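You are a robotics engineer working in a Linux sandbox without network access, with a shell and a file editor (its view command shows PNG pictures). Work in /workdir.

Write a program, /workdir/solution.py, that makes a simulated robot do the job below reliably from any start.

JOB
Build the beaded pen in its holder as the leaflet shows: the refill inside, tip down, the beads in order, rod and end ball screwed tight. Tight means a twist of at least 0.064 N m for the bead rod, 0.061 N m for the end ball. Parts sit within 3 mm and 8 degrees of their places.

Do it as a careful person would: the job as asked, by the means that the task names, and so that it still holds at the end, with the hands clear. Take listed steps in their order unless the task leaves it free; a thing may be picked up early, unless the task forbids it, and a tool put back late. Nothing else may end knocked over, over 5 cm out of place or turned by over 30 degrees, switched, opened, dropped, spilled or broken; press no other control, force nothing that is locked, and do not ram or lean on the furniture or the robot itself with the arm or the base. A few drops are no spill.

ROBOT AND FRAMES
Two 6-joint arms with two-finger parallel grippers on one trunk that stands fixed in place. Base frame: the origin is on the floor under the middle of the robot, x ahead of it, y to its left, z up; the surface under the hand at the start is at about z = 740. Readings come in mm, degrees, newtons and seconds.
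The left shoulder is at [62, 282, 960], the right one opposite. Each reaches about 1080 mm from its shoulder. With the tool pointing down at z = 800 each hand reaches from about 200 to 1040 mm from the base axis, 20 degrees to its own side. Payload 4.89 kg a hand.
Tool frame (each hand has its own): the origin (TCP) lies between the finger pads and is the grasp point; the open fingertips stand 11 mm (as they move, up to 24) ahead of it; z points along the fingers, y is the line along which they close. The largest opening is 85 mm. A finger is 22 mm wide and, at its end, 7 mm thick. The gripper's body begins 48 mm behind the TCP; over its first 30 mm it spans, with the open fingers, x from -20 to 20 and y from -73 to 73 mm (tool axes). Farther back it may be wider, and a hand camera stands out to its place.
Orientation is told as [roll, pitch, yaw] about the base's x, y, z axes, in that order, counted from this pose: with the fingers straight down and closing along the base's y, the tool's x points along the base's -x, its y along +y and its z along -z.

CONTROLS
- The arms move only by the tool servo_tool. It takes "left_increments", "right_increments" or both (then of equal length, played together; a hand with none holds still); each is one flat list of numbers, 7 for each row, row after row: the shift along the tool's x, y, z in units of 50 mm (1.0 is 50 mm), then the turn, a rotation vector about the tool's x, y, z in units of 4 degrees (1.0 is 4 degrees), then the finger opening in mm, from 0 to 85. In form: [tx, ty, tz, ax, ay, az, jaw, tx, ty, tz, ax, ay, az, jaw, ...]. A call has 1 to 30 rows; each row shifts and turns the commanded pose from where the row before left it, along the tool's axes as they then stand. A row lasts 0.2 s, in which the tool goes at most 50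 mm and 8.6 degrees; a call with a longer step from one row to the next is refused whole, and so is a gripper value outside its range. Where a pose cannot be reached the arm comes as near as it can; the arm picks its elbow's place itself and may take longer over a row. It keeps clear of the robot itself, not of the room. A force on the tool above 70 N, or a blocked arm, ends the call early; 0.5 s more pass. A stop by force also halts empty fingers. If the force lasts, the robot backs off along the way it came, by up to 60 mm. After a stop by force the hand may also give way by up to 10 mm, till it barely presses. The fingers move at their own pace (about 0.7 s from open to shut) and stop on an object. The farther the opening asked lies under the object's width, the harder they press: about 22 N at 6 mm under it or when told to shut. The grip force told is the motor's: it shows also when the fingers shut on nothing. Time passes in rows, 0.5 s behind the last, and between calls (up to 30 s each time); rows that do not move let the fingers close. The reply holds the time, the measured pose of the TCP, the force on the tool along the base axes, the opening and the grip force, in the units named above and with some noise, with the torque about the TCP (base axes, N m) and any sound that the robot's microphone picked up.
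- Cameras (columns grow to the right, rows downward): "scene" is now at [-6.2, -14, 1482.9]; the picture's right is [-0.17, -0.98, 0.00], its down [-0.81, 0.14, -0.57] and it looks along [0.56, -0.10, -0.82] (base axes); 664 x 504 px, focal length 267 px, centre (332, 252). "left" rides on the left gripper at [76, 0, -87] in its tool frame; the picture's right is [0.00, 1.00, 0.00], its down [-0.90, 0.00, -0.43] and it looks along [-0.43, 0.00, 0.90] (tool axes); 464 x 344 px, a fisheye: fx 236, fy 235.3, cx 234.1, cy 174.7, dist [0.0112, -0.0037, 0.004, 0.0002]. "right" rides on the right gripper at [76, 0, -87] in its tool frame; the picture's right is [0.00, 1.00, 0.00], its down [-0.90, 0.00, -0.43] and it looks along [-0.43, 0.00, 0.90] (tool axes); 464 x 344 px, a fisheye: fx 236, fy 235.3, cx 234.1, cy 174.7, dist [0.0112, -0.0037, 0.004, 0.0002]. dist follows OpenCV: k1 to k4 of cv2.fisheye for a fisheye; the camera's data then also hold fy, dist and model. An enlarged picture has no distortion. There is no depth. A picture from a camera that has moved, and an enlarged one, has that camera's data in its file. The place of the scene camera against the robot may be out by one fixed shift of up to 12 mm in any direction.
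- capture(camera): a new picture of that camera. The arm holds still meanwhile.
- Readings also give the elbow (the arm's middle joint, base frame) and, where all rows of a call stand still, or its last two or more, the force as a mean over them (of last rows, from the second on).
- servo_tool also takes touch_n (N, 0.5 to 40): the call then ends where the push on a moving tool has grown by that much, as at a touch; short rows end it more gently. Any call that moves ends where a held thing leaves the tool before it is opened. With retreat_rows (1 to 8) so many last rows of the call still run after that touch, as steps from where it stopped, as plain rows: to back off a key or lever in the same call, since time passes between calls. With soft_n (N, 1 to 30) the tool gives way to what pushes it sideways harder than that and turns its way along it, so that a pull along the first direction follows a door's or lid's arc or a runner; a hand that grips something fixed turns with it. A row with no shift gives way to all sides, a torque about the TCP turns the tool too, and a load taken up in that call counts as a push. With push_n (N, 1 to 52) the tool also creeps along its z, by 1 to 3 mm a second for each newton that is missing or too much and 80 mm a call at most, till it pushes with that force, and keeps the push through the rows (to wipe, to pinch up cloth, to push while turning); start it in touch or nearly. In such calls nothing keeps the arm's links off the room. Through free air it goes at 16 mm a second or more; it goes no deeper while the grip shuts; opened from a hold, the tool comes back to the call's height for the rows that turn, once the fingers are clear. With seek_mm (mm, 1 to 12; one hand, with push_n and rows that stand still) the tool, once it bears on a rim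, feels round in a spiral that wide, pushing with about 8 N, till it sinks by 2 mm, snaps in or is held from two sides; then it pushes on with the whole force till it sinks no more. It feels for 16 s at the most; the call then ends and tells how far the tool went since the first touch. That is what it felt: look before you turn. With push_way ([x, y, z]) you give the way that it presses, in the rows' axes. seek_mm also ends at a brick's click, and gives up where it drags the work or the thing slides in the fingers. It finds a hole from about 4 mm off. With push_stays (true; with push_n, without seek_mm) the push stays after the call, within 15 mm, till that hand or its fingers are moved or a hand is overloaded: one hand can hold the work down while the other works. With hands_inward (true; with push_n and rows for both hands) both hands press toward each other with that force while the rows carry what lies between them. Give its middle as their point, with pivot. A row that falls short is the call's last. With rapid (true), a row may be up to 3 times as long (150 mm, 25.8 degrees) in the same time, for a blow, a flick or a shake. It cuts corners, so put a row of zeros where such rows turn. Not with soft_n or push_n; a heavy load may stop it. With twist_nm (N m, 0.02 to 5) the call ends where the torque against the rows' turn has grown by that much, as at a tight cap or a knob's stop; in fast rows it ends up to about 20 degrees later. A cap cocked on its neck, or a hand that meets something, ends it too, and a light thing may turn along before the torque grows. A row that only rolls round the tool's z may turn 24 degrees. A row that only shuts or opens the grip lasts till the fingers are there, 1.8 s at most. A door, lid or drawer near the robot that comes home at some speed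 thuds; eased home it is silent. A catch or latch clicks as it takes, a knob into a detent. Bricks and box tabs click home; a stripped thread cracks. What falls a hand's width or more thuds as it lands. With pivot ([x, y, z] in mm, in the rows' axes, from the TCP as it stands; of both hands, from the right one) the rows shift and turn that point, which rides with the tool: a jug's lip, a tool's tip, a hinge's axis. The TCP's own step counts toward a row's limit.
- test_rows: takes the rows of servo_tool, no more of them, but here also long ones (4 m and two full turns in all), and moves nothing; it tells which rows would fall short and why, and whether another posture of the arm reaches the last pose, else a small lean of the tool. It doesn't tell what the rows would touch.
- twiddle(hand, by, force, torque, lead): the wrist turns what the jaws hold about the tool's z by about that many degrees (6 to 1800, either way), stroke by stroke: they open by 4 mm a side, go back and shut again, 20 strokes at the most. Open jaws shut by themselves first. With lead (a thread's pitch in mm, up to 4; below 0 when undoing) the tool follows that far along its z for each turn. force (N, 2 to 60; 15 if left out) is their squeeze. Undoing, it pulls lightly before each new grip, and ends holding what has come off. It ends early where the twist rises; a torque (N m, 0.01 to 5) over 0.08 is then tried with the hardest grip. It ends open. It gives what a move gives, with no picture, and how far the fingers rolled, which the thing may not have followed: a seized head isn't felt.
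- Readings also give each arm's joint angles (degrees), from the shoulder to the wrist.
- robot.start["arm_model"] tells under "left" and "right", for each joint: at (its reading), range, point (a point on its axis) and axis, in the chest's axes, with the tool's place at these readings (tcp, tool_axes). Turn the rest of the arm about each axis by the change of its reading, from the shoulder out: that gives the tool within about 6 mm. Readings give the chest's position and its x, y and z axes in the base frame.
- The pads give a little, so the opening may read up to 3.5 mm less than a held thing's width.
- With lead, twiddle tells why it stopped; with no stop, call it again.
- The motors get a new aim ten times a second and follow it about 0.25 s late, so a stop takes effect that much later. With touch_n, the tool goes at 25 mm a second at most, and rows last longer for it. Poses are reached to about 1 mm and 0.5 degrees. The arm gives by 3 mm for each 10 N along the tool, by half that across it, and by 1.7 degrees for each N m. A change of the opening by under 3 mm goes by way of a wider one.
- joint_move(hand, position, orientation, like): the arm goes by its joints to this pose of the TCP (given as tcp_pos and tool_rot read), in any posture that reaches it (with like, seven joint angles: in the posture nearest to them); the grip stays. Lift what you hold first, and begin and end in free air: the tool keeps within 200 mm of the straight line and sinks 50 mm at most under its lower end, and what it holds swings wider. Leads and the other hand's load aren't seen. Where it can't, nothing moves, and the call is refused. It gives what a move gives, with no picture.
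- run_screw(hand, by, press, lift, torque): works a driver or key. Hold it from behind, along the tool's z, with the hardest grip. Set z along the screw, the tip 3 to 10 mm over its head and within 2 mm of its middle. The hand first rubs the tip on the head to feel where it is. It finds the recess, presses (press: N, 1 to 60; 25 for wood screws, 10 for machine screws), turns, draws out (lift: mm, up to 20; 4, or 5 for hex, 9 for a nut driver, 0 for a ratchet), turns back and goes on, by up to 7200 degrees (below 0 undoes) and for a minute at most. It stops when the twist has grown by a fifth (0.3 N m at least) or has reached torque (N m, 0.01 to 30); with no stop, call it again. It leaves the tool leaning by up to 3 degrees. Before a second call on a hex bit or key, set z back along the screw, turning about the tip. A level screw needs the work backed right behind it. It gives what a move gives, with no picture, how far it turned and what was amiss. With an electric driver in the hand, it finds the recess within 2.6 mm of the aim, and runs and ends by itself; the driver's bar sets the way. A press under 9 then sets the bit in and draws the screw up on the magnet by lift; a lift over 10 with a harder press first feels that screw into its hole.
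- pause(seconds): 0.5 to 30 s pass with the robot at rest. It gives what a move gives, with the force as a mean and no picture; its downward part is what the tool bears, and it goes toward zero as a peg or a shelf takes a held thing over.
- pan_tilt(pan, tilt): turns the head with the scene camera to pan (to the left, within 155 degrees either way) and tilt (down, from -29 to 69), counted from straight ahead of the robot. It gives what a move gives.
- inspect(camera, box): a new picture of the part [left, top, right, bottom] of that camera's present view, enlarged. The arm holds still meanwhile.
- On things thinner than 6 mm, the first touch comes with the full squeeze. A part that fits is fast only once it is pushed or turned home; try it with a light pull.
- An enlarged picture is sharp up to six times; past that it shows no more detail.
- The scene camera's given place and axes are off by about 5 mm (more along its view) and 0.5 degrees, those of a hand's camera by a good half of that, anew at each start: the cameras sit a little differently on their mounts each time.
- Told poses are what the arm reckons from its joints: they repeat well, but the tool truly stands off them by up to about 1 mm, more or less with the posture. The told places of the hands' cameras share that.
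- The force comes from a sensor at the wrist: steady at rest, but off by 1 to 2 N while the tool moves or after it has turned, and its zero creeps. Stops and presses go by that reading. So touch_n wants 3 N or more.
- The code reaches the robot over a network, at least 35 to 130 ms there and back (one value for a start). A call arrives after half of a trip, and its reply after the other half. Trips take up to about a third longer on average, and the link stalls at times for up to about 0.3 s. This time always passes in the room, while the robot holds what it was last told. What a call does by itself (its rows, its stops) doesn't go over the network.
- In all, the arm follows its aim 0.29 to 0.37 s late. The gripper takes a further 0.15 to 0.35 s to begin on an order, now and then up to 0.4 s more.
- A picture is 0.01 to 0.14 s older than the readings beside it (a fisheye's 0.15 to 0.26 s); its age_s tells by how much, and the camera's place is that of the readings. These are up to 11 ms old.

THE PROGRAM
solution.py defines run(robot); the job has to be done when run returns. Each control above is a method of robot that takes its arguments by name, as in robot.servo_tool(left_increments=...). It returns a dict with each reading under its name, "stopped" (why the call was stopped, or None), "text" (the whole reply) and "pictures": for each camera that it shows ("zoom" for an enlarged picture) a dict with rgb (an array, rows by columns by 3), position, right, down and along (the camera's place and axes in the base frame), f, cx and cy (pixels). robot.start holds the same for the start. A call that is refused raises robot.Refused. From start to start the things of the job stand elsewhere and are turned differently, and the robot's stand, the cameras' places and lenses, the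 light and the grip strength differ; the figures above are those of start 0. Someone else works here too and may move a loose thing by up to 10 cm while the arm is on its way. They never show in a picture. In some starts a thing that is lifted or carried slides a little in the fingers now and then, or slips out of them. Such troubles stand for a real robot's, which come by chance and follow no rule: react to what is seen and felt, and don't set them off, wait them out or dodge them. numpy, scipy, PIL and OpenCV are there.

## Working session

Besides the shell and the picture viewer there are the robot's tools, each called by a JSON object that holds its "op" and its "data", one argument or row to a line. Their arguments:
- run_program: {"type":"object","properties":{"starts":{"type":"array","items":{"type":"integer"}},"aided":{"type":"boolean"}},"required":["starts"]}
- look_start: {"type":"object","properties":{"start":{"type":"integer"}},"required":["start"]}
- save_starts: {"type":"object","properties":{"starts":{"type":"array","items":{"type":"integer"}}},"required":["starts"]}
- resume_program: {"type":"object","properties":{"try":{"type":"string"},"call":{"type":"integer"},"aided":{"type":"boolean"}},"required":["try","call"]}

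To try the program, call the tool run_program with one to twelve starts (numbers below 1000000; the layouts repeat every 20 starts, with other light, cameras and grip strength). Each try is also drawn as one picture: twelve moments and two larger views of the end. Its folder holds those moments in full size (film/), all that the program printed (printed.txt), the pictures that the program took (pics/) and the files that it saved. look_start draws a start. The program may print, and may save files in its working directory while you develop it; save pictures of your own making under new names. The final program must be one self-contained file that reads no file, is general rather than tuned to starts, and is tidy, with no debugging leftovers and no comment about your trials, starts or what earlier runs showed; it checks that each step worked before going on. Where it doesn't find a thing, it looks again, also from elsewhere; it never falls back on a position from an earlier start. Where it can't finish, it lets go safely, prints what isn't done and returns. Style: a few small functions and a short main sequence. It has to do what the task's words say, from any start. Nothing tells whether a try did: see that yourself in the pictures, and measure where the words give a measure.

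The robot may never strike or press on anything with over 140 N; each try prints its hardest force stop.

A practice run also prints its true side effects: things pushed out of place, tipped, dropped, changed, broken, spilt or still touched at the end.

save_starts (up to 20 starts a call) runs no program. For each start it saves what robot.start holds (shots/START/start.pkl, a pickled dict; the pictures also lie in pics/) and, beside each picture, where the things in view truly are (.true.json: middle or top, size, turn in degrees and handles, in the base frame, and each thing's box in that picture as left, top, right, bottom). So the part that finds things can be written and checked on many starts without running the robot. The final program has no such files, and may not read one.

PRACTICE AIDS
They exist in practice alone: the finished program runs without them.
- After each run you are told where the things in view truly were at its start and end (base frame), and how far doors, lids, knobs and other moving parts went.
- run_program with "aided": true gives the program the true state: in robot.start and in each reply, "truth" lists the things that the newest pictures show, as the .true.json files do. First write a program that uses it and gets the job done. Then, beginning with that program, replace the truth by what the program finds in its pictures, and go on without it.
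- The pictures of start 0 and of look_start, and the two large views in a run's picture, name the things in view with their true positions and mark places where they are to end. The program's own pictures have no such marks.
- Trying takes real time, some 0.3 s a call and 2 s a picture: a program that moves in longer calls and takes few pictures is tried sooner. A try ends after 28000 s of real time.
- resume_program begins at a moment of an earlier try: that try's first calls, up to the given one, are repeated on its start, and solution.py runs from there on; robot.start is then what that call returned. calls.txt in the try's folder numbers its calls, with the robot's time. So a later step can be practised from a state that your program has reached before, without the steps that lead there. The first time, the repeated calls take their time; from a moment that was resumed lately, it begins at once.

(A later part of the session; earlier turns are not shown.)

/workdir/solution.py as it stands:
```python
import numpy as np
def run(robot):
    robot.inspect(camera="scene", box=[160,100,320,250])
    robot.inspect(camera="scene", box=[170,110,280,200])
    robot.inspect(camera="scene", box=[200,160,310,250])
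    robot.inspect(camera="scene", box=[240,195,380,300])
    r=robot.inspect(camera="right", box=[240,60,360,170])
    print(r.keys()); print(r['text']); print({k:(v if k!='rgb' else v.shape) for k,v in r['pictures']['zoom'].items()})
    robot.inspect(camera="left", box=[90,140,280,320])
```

View /workdir/pics/m.png

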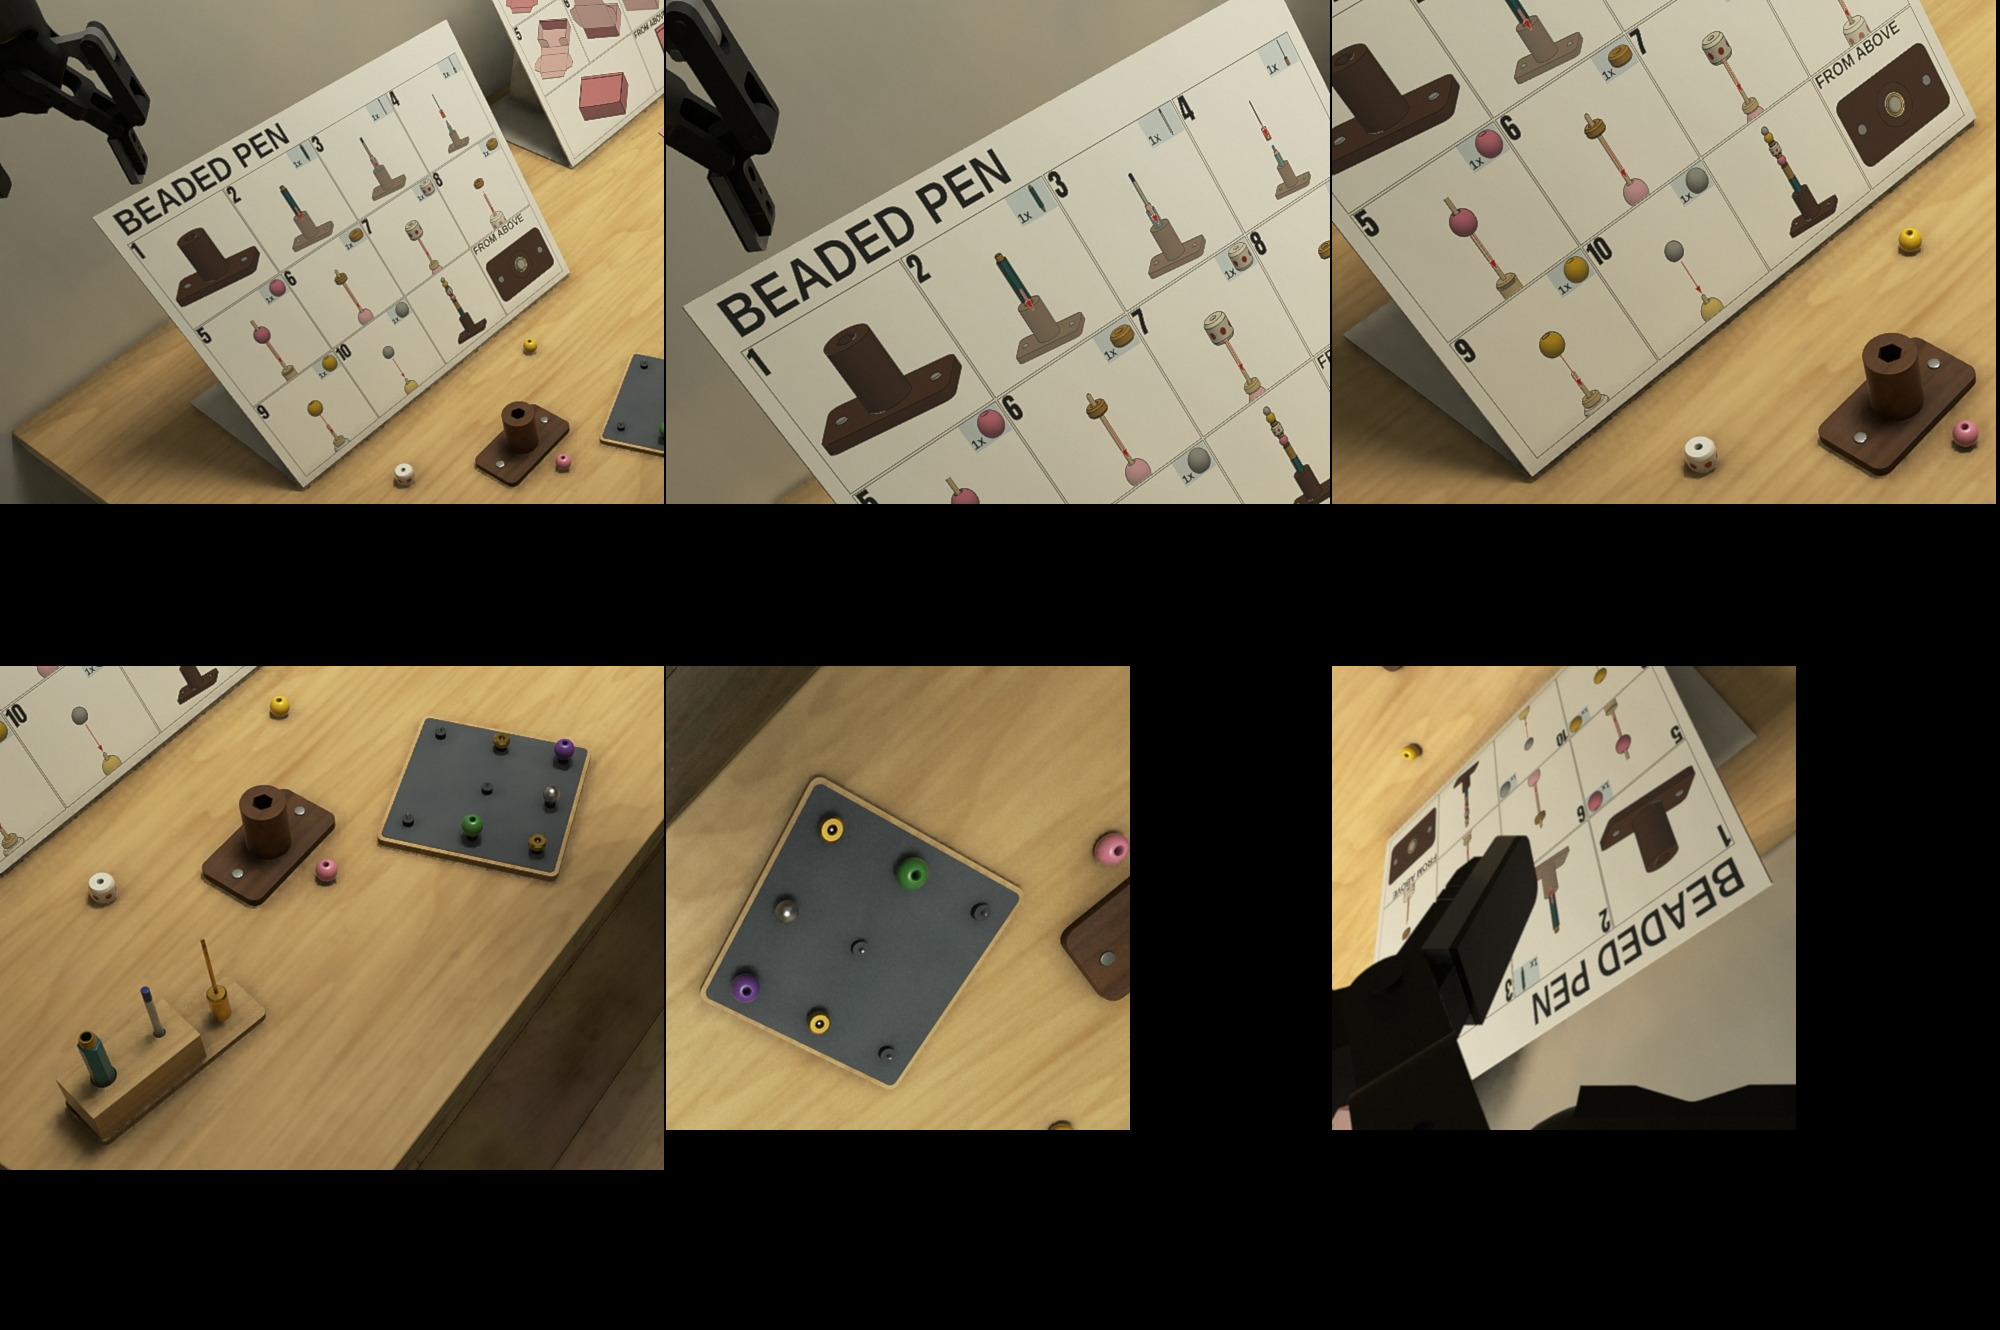

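```bash
mkdir -p /workdir/dev; cd /workdir; cat > dev/lib0.py <<'E'
import numpy as np, cv2, pickle, time
from scipy.spatial.transform import Rotation as Rot
DOWN=np.diag([-1.,1.,-1.])
CAM_T=np.array([76.,0,-87])
def rot_of(rpy): return Rot.from_euler('xyz',rpy,degrees=True).as_matrix()@DOWN
def down(yaw): return rot_of([0,0,yaw])
def project(pic,P):
    d=np.asarray(P,float)-pic['position']
    x,y,z=d@pic['right'],d@pic['down'],d@pic['along']
    if 'dist' in pic:
        r=np.hypot(x,y)+1e-9; th=np.arctan2(r,z); k=pic['dist']
        td=th*(1+k[0]*th**2+k[1]*th**4+k[2]*th**6+k[3]*th**8)
        return np.stack([pic['cx']+pic['f']*td*x/r,pic['cy']+pic['fy']*td*y/r],-1)
    return np.stack([pic['cx']+pic['f']*x/z,pic['cy']+pic['f']*y/z],-1)
class Arm:
    def __init__(s,robot,side):
        s.r=robot; s.side=side; s.last=robot.start; s.jaw=85.
        s.sync()
        s.pic0=robot.start['pictures'].get(side) if 'pictures' in robot.start else None
        if s.pic0 is None: s.pic0=robot.capture(camera=side)['pictures'][side]
        s.camp=s.R.T@(s.pic0['position']-s.p); s.camR=s.R.T@np.array([s.pic0[k] for k in('right','down','along')]).T
    def sync(s):
        s.p=np.array(s.last[s.side+'_tcp_pos'],float); s.R=rot_of(s.last[s.side+'_tool_rot'])
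    def meas(s): return np.array(s.last[s.side+'_tcp_pos'],float), rot_of(s.last[s.side+'_tool_rot'])
    def rows(s,p,R,jaw,step=45,astep=8):
        rv=Rot.from_matrix(s.R.T@R).as_rotvec()
        n=int(max(1,np.ceil(np.linalg.norm(p-s.p)/step),np.ceil(np.degrees(np.linalg.norm(rv))/astep)))
        out=[]
        for i in range(n):
            Ri=s.R@Rot.from_rotvec(rv*i/n).as_matrix()
            out.append(list(Ri.T@(p-s.p)/n/50)+list(np.degrees(rv)/n/4)+[jaw])
        return out
    def move(s,p=None,R=None,jaw=None,step=45,astep=8,wait=0,**kw):
        p=s.p if p is None else np.array(p,float); R=s.R if R is None else R
        if jaw is not None: s.jaw=float(jaw)
        rows=s.rows(p,R,s.jaw,step,astep)+[[0]*6+[s.jaw]]*wait
        for i in range(0,len(rows),30):
            s.last=s.r.servo_tool(**{s.side+'_increments':[float(v) for r in rows[i:i+30] for v in r]},**kw)
            if s.last['stopped']: s.sync(); return s.last
        s.p,s.R=p,R
        return s.last
    def cam(s):
        p,R=s.meas(); A=R@s.camR
        return dict(s.pic0,position=p+R@s.camp,right=A[:,0],down=A[:,1],along=A[:,2])
    def zoom(s,P,half=40):
        u,v=project(s.cam(),P)
        u=np.clip(u,half,464-half); v=np.clip(v,half,344-half)
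        r=s.r.inspect(camera=s.side,box=[int(u-half),int(v-half),int(u+half),int(v+half)])
        return r['pictures']['zoom']
    def show(s,tag=''):
        l=s.last;k=s.side
        print(tag,'t',l.get('time_s'),'cmd',np.round(s.p,1),'pos',l[k+'_tcp_pos'],l[k+'_tool_rot'],'F',l[k+'_force'],'T',l[k+'_ft_torque'],'w',l[k+'_gripper_width'],l[k+'_finger_force'],'stop',l['stopped'])
E
cat > dev/e1.py <<'E'
def run(robot):
    L=Arm(robot,'left'); R=Arm(robot,'right')
    r=L.move([480,330,1120]); print(r.keys(), r.get('pictures',{}).keys()); print(r['text'])
    R.move([500,-30,950],down(40),wait=1); R.show()
    R.zoom([600,30,770],80)
    # rack from side
    R.move([380,20,900],down(35),wait=1); R.show()
    R.move([400,60,880],down(35),wait=1); R.show()
    robot.capture(camera='right')
    R.zoom([405,130,800],40); R.zoom([432,93,800],40); R.zoom([458,54,790],50)
    R.move([405,130,850],down(35),wait=1); R.show()
    R.zoom([405,130,810],38)
    R.move([432,93,850],down(35),wait=1); R.show()
    R.zoom([432,93,810],38)
    R.move([458,54,860],down(35),wait=1); R.show()
    R.zoom([458,54,810],50)
    R.move([590,20,860],down(35),wait=1); R.show()
    robot.capture(camera='right')
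    R.zoom([600,20,780],50)
    R.move([600,-210,860],down(0),wait=1); R.show()
    R.move([600,-210,810],down(0),wait=1); R.show()
    R.zoom([600,-210,760],38);R.zoom([557,-190,757],38);R.zoom([621,-165,750],38)
    R.move([567,-33,860],down(0),wait=1); R.move([567,-33,820],down(0),wait=1);R.zoom([567,-33,747],38)
    R.move([567,-33,900],down(0),wait=1)
    R.move([579,131,900],down(40),wait=1); R.move([579,131,820],down(40),wait=1);R.zoom([579,131,748],38)
E
cat dev/lib0.py dev/e1.py > solution.py
cat > dev/mont.py <<'E'
import sys,glob
from PIL import Image, ImageDraw
def mont(fs,out='/workdir/pics/m.png',cols=4,size=464):
    n=len(fs); rows=(n+cols-1)//cols
    W=Image.new('RGB',(min(cols,n)*size,rows*size))
    for i,f in enumerate(fs):
        im=Image.open(f).convert('RGB'); s=size/max(im.size); im=im.resize((int(im.size[0]*s),int(im.size[1]*s)),Image.LANCZOS)
        ImageDraw.Draw(im).text((3,3),'/'.join(f.split('/')[-3::2]),fill=(255,0,255))
        W.paste(im,((i%cols)*size,(i//cols)*size))
    W.save(out)
if __name__=='__main__':
    mont(sys.argv[3:],cols=int(sys.argv[1]),size=int(sys.argv[2]))
E
```

```text
(no output)
```

{"op": "run_program", "data": {
  "starts": [0]
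}}

```text
start 0: the program ran to its end; ended at 25 s after 30 calls; force stops 0; side effects: none; picture: runs/004_start0/film.png
truly, at the start (base frame, mm): pen barrel middle [405.0, 130.0, 785.0], turned -55.0 degrees; ink refill middle [432.0, 93.0, 785.0], turned -55.0 degrees; pink bead middle [567.0, -33.0, 747.0], turned 28.0 degrees; gold spacer middle [557.0, -190.0, 757.0], turned -26.0 degrees; dotted bead middle [579.0, 131.0, 748.0], turned 146.0 degrees; gold spacer middle [664.0, -185.0, 757.0], turned -26.0 degrees; yellow bead middle [742.0, -17.0, 747.0], turned -17.0 degrees; bead rod middle [458.0, 54.0, 790.0], turned -55.0 degrees; end ball middle [600.0, -210.0, 760.0], turned -26.0 degrees; purple bead middle [642.0, -230.0, 761.0], turned -26.0 degrees; green bead middle [579.0, -145.0, 761.0], turned -26.0 degrees; beaded pen leaflet middle [794.0, 142.0, 873.0], turned -48.0 degrees; bead board middle [621.0, -165.0, 749.0], turned -26.0 degrees; green tape middle [823.0, -372.0, 749.0], turned -155.0 degrees; pen parts rack middle [431.0, 93.0, 758.0], turned -55.0 degrees; eraser middle [876.0, -319.0, 748.0], turned -37.0 degrees
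truly, at the end (base frame, mm): pen barrel middle [405.0, 130.0, 785.0], turned -55.0 degrees; ink refill middle [432.0, 93.0, 785.0], turned -55.0 degrees; pink bead middle [567.0, -33.0, 747.0], turned 28.0 degrees; gold spacer middle [557.0, -190.0, 757.0], turned -26.0 degrees; dotted bead middle [579.0, 131.0, 748.0], turned 146.0 degrees; gold spacer middle [664.0, -185.0, 757.0], turned -26.0 degrees; yellow bead middle [742.0, -17.0, 747.0], turned -17.0 degrees; bead rod middle [458.0, 54.0, 790.0], turned -55.0 degrees; end ball middle [600.0, -210.0, 760.0], turned -26.0 degrees; pen parts rack middle [431.0, 93.0, 758.0], turned -55.0 degrees; beaded pen leaflet middle [794.0, 142.0, 873.0], turned -48.0 degrees; green bead middle [579.0, -145.0, 761.0], turned -26.0 degrees; bead board middle [621.0, -165.0, 749.0], turned -26.0 degrees; purple bead middle [642.0, -230.0, 761.0], turned -26.0 degrees
dict_keys(['stopped', 'text', 'time_s', 'left_tcp_pos', 'left_tool_rot', 'left_force', 'left_ft_torque', 'left_gripper_width', 'left_finger_force', 'left_joint angles', 'left_elbow', 'right_tcp_pos', 'right_tool_rot', 'right_force', 'right_ft_torque', 'right_gripper_width', 'right_finger_force', 'right_joint angles', 'right_elbow', "left joints allow a turn about the tool's z of", 'chest position', 'chest axes', 'head pan, tilt', 'pictures']) dict_keys([])
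time_s: 1.6
left_tcp_pos: [479.7, 330.1, 1119.7]
left_tool_rot: [-0.1, -0.1, 0.0]
left_force: [0.8, 0.8, 0.3]
left_ft_torque: [-0.12, 0.12, 0.01]
left_gripper_width: 85.1
left_finger_force: 0.0
left_joint angles: [-6.1, -11.4, 0.0, 103.6, 92.3, 89.9, -6.1]
left_elbow: [-23.0, 404.1, 1376.9]
right_tcp_pos: [603.4, -286.9, 1095.9]
right_tool_rot: [0.0, 0.0, 0.0]
right_force: [0.1, -0.5, 0.1]
right_ft_torque: [0.05, 0.01, 0.0]
right_gripper_width: 85.1
right_finger_force: 0.1
right_joint angles: [-0.1, 7.2, 0.0, 89.1, 96.4, 90.0, -0.1]
right_elbow: [113.8, -413.0, 1382.0]
left joints allow a turn about the tool's z of: [160.0, -180.0]
chest position: [-0.1, 0.1, 959.9]
chest axes: [[1.0, 0.0001, 0.0001], [-0.0001, 1.0, 0.0], [-0.0001, 0.0, 1.0]]
head pan, tilt: [-10.0, 55.0]
 t 3.9 cmd [500. -30. 950.] pos [500.2, -29.5, 950.6] [0.1, 0.0, 39.9] F [1.8, 1.9, -1.6] T [-0.27, 0.23, -0.05] w 85.1 0.1 stop None
 t 5.7 cmd [380.  20. 900.] pos [379.9, 20.3, 900.2] [-0.2, 0.0, 35.0] F [1.6, 1.4, -1.6] T [-0.19, 0.22, -0.06] w 85.1 0.0 stop None
 t 7.0 cmd [400.  60. 880.] pos [400.2, 60.3, 880.2] [-0.2, 0.1, 35.0] F [1.5, 0.9, -1.9] T [-0.13, 0.19, -0.03] w 85.1 0.1 stop None
 t 8.5 cmd [405. 130. 850.] pos [405.3, 130.0, 850.3] [-0.2, 0.1, 35.0] F [1.9, 0.8, -1.4] T [-0.11, 0.24, -0.05] w 85.1 0.1 stop None
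 t 9.9 cmd [432.  93. 850.] pos [432.5, 92.5, 850.2] [-0.1, 0.0, 35.0] F [1.9, 1.8, -1.3] T [-0.27, 0.26, -0.05] w 85.1 0.1 stop None
 t 11.3 cmd [458.  54. 860.] pos [458.3, 53.8, 860.5] [-0.1, 0.0, 35.0] F [1.1, 1.4, -1.6] T [-0.2, 0.15, -0.06] w 85.1 0.1 stop None
 t 13.1 cmd [590.  20. 860.] pos [590.6, 19.8, 860.2] [-0.1, 0.1, 35.0] F [1.8, 1.3, -1.1] T [-0.19, 0.24, -0.05] w 85.1 0.1 stop None
 t 15.3 cmd [ 600. -210.  860.] pos [600.1, -210.3, 860.6] [-0.1, -0.1, -0.2] F [0.7, -0.4, -0.2] T [0.05, 0.11, 0.0] w 85.1 0.1 stop None
 t 16.6 cmd [ 600. -210.  810.] pos [600.5, -210.2, 810.3] [-0.1, -0.1, -0.1] F [0.4, -0.2, 0.0] T [0.01, 0.06, 0.01] w 85.1 0.0 stop None
```

```bash
cd /workdir; ls runs/004_start0/pics/*.png; python3 dev/mont.py 4 464 $(ls runs/004_start0/pics/*.png | grep -v 000_)
```

```text
runs/004_start0/pics/000_left.png
runs/004_start0/pics/000_right.png
runs/004_start0/pics/000_scene.png
runs/004_start0/pics/003_zoom.png
runs/004_start0/pics/007_right.png
runs/004_start0/pics/008_zoom.png
runs/004_start0/pics/009_zoom.png
runs/004_start0/pics/010_zoom.png
runs/004_start0/pics/012_zoom.png
runs/004_start0/pics/014_zoom.png
runs/004_start0/pics/017_zoom.png
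runs/004_start0/pics/019_right.png
runs/004_start0/pics/020_zoom.png
runs/004_start0/pics/024_zoom.png
runs/004_start0/pics/025_zoom.png
runs/004_start0/pics/026_zoom.png
runs/004_start0/pics/029_zoom.png
runs/004_start0/pics/034_zoom.png
```

View /workdir/pics/m.png

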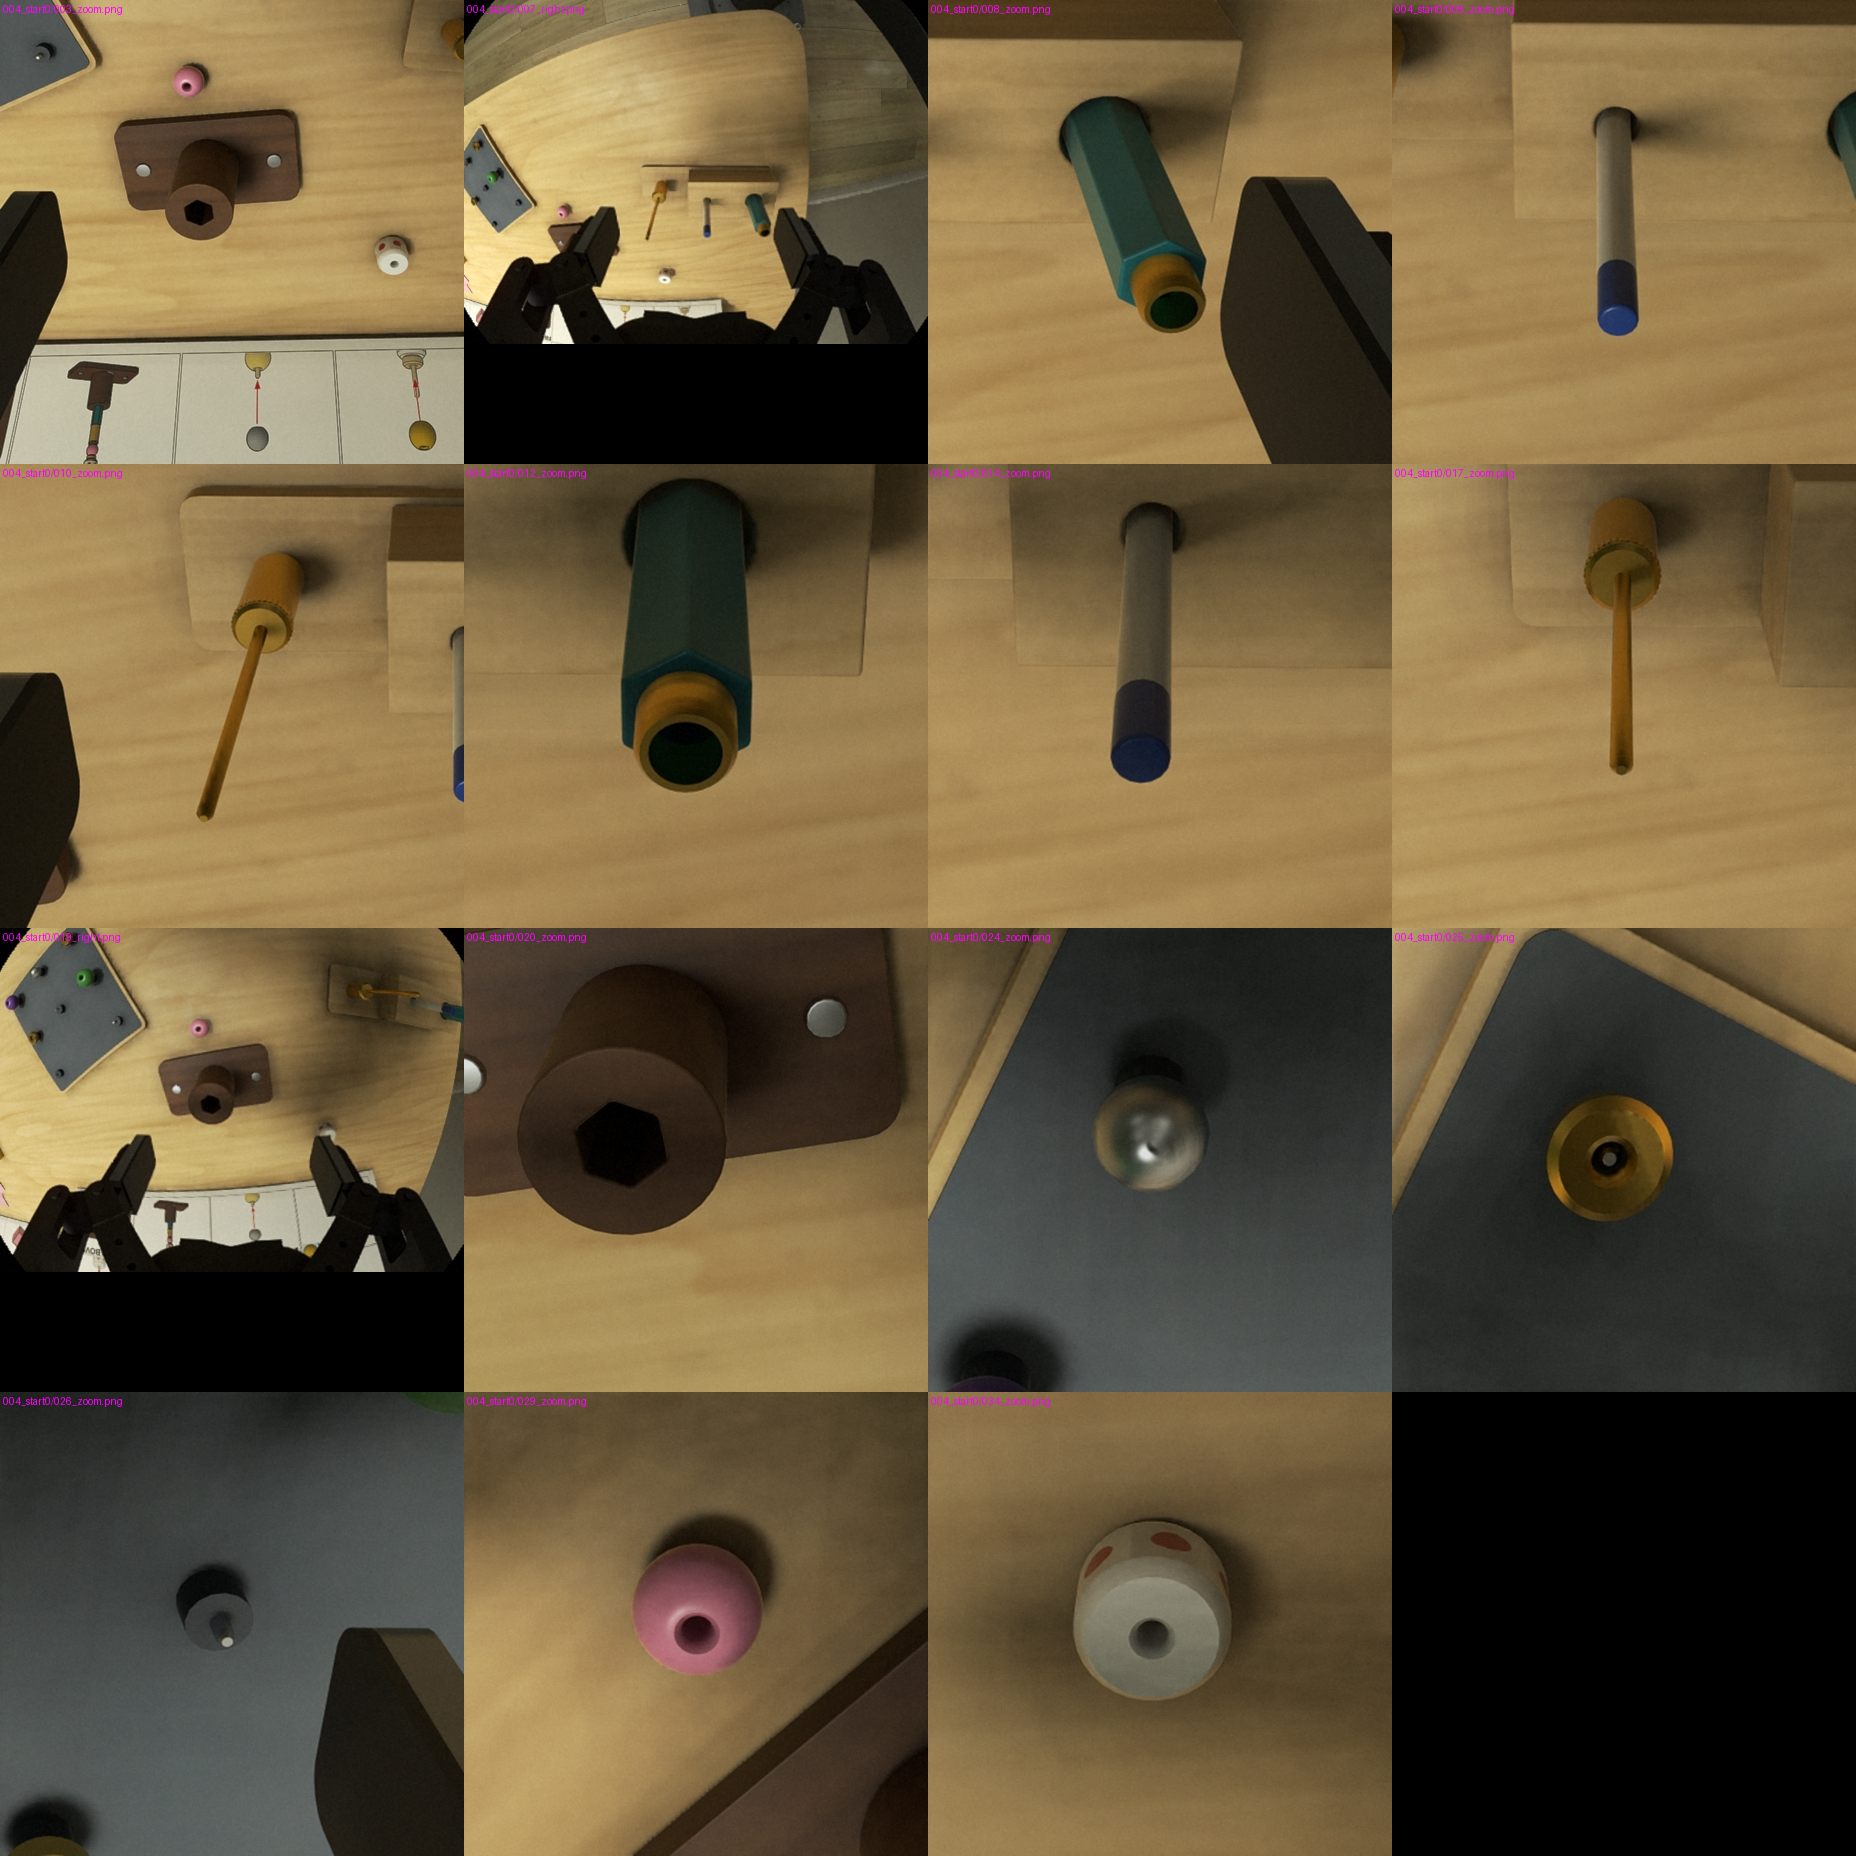

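```bash
cd /workdir; python3 -c "
import json,pickle,collections
S=collections.defaultdict(set)
for s in range(20):
    T={}
    for c in ['scene','left','right']:
        for t in json.load(open(f'shots/{s}/pics/000_{c}.true.json'))['things']:
            T[(t['name'],tuple(t.get('centre',t.get('top',[0,0,0]))))]=t
    for t in T.values():
        if 'club' in t['name']: continue
        S[t['name']].add((tuple(t.get('size',[])),t.get('tilt'),tuple(t.get('foot_top_z',[]))))
        if t.get('tilt',0)>3: print(s,t)
for k,v in S.items(): print(k,v)
"
cat > dev/e2.py <<'E'
def run(robot):
    L=Arm(robot,'left'); R=Arm(robot,'right')
    L.move([L.p[0],L.p[1],1150]); L.move([400,560,1200]); R.move([R.p[0],R.p[1],1150]); R.move([400,-620,1200])
    r=robot.capture(camera='scene'); pic=r['pictures']['scene']
    T={t['name']:t for t in r['truth']['things']} if isinstance(r['truth'],dict) else {t['name']:t for t in r['truth']}
    b=T['beaded pen leaflet']['box']
    robot.inspect(camera='scene',box=b)
    u,v=project(pic,T['pen parts rack']['centre'])
    robot.inspect(camera='scene',box=[int(u-55),int(v-42),int(u+55),int(v+42)])
E
cat dev/lib0.py dev/e2.py > solution.py
```

```text
10 {'name': 'pink bead', 'centre': [737.0, 36.0, 748.0], 'size': [16.0, 16.0, 14.0], 'yaw': 79.0, 'tilt': 105, 'foot_top_z': [736.0, 759.0], 'box': [408, 157, 415, 164]}
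10 {'name': 'yellow bead', 'centre': [503.0, 75.0, 748.0], 'size': [16.0, 16.0, 14.0], 'yaw': -55.0, 'tilt': 76, 'foot_top_z': [735.0, 761.0], 'box': [436, 47, 447, 60]}
15 {'name': 'yellow bead', 'centre': [810.0, -39.0, 748.0], 'size': [16.0, 16.0, 14.0], 'yaw': -49.0, 'tilt': 76, 'foot_top_z': [735.0, 761.0]}
17 {'name': 'pink bead', 'centre': [855.0, -36.0, 748.0], 'size': [16.0, 16.0, 14.0], 'yaw': 121.0, 'tilt': 46, 'foot_top_z': [736.0, 760.0]}
pen barrel {((13.0, 15.0, 79.0), 0, (746.0, 825.0))}
ink refill {((6.0, 6.0, 78.0), 2, (746.0, 824.0))}
pink bead {((16.0, 16.0, 14.0), 105, (736.0, 759.0)), ((16.0, 16.0, 14.0), 46, (736.0, 760.0)), ((16.0, 16.0, 14.0), 0, (748.0, 762.0)), ((16.0, 16.0, 14.0), 0, (740.0, 754.0))}
gold spacer {((13.0, 13.0, 6.0), 0, (754.0, 760.0))}
dotted bead {((19.0, 19.0, 16.0), 0, (748.0, 764.0)), ((19.0, 19.0, 16.0), 0, (740.0, 756.0))}
yellow bead {((16.0, 16.0, 14.0), 76, (735.0, 761.0)), ((16.0, 16.0, 14.0), 0, (740.0, 754.0))}
bead rod {((14.0, 14.0, 88.0), 0, (746.0, 834.0))}
end ball {((13.0, 13.0, 12.0), 0, (754.0, 766.0))}
purple bead {((16.0, 16.0, 14.0), 0, (754.0, 768.0))}
green bead {((16.0, 16.0, 14.0), 0, (754.0, 768.0))}
beaded pen leaflet {((420.0, 193.0, 265.0), 0, (740.0, 1005.0))}
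bead board {((135.0, 140.0, 18.0), 0, (740.0, 758.0))}
green tape {((36.0, 36.0, 18.0), 0, (740.0, 758.0))}
pen parts rack {((140.0, 44.0, 36.0), 0, (740.0, 776.0))}
eraser {((42.0, 22.0, 16.0), 0, (740.0, 756.0))}
notepad {((40.0, 40.0, 16.0), 0, (740.0, 756.0))}
blue ribbon spool {((64.0, 64.0, 28.0), 0, (740.0, 768.0))}
```

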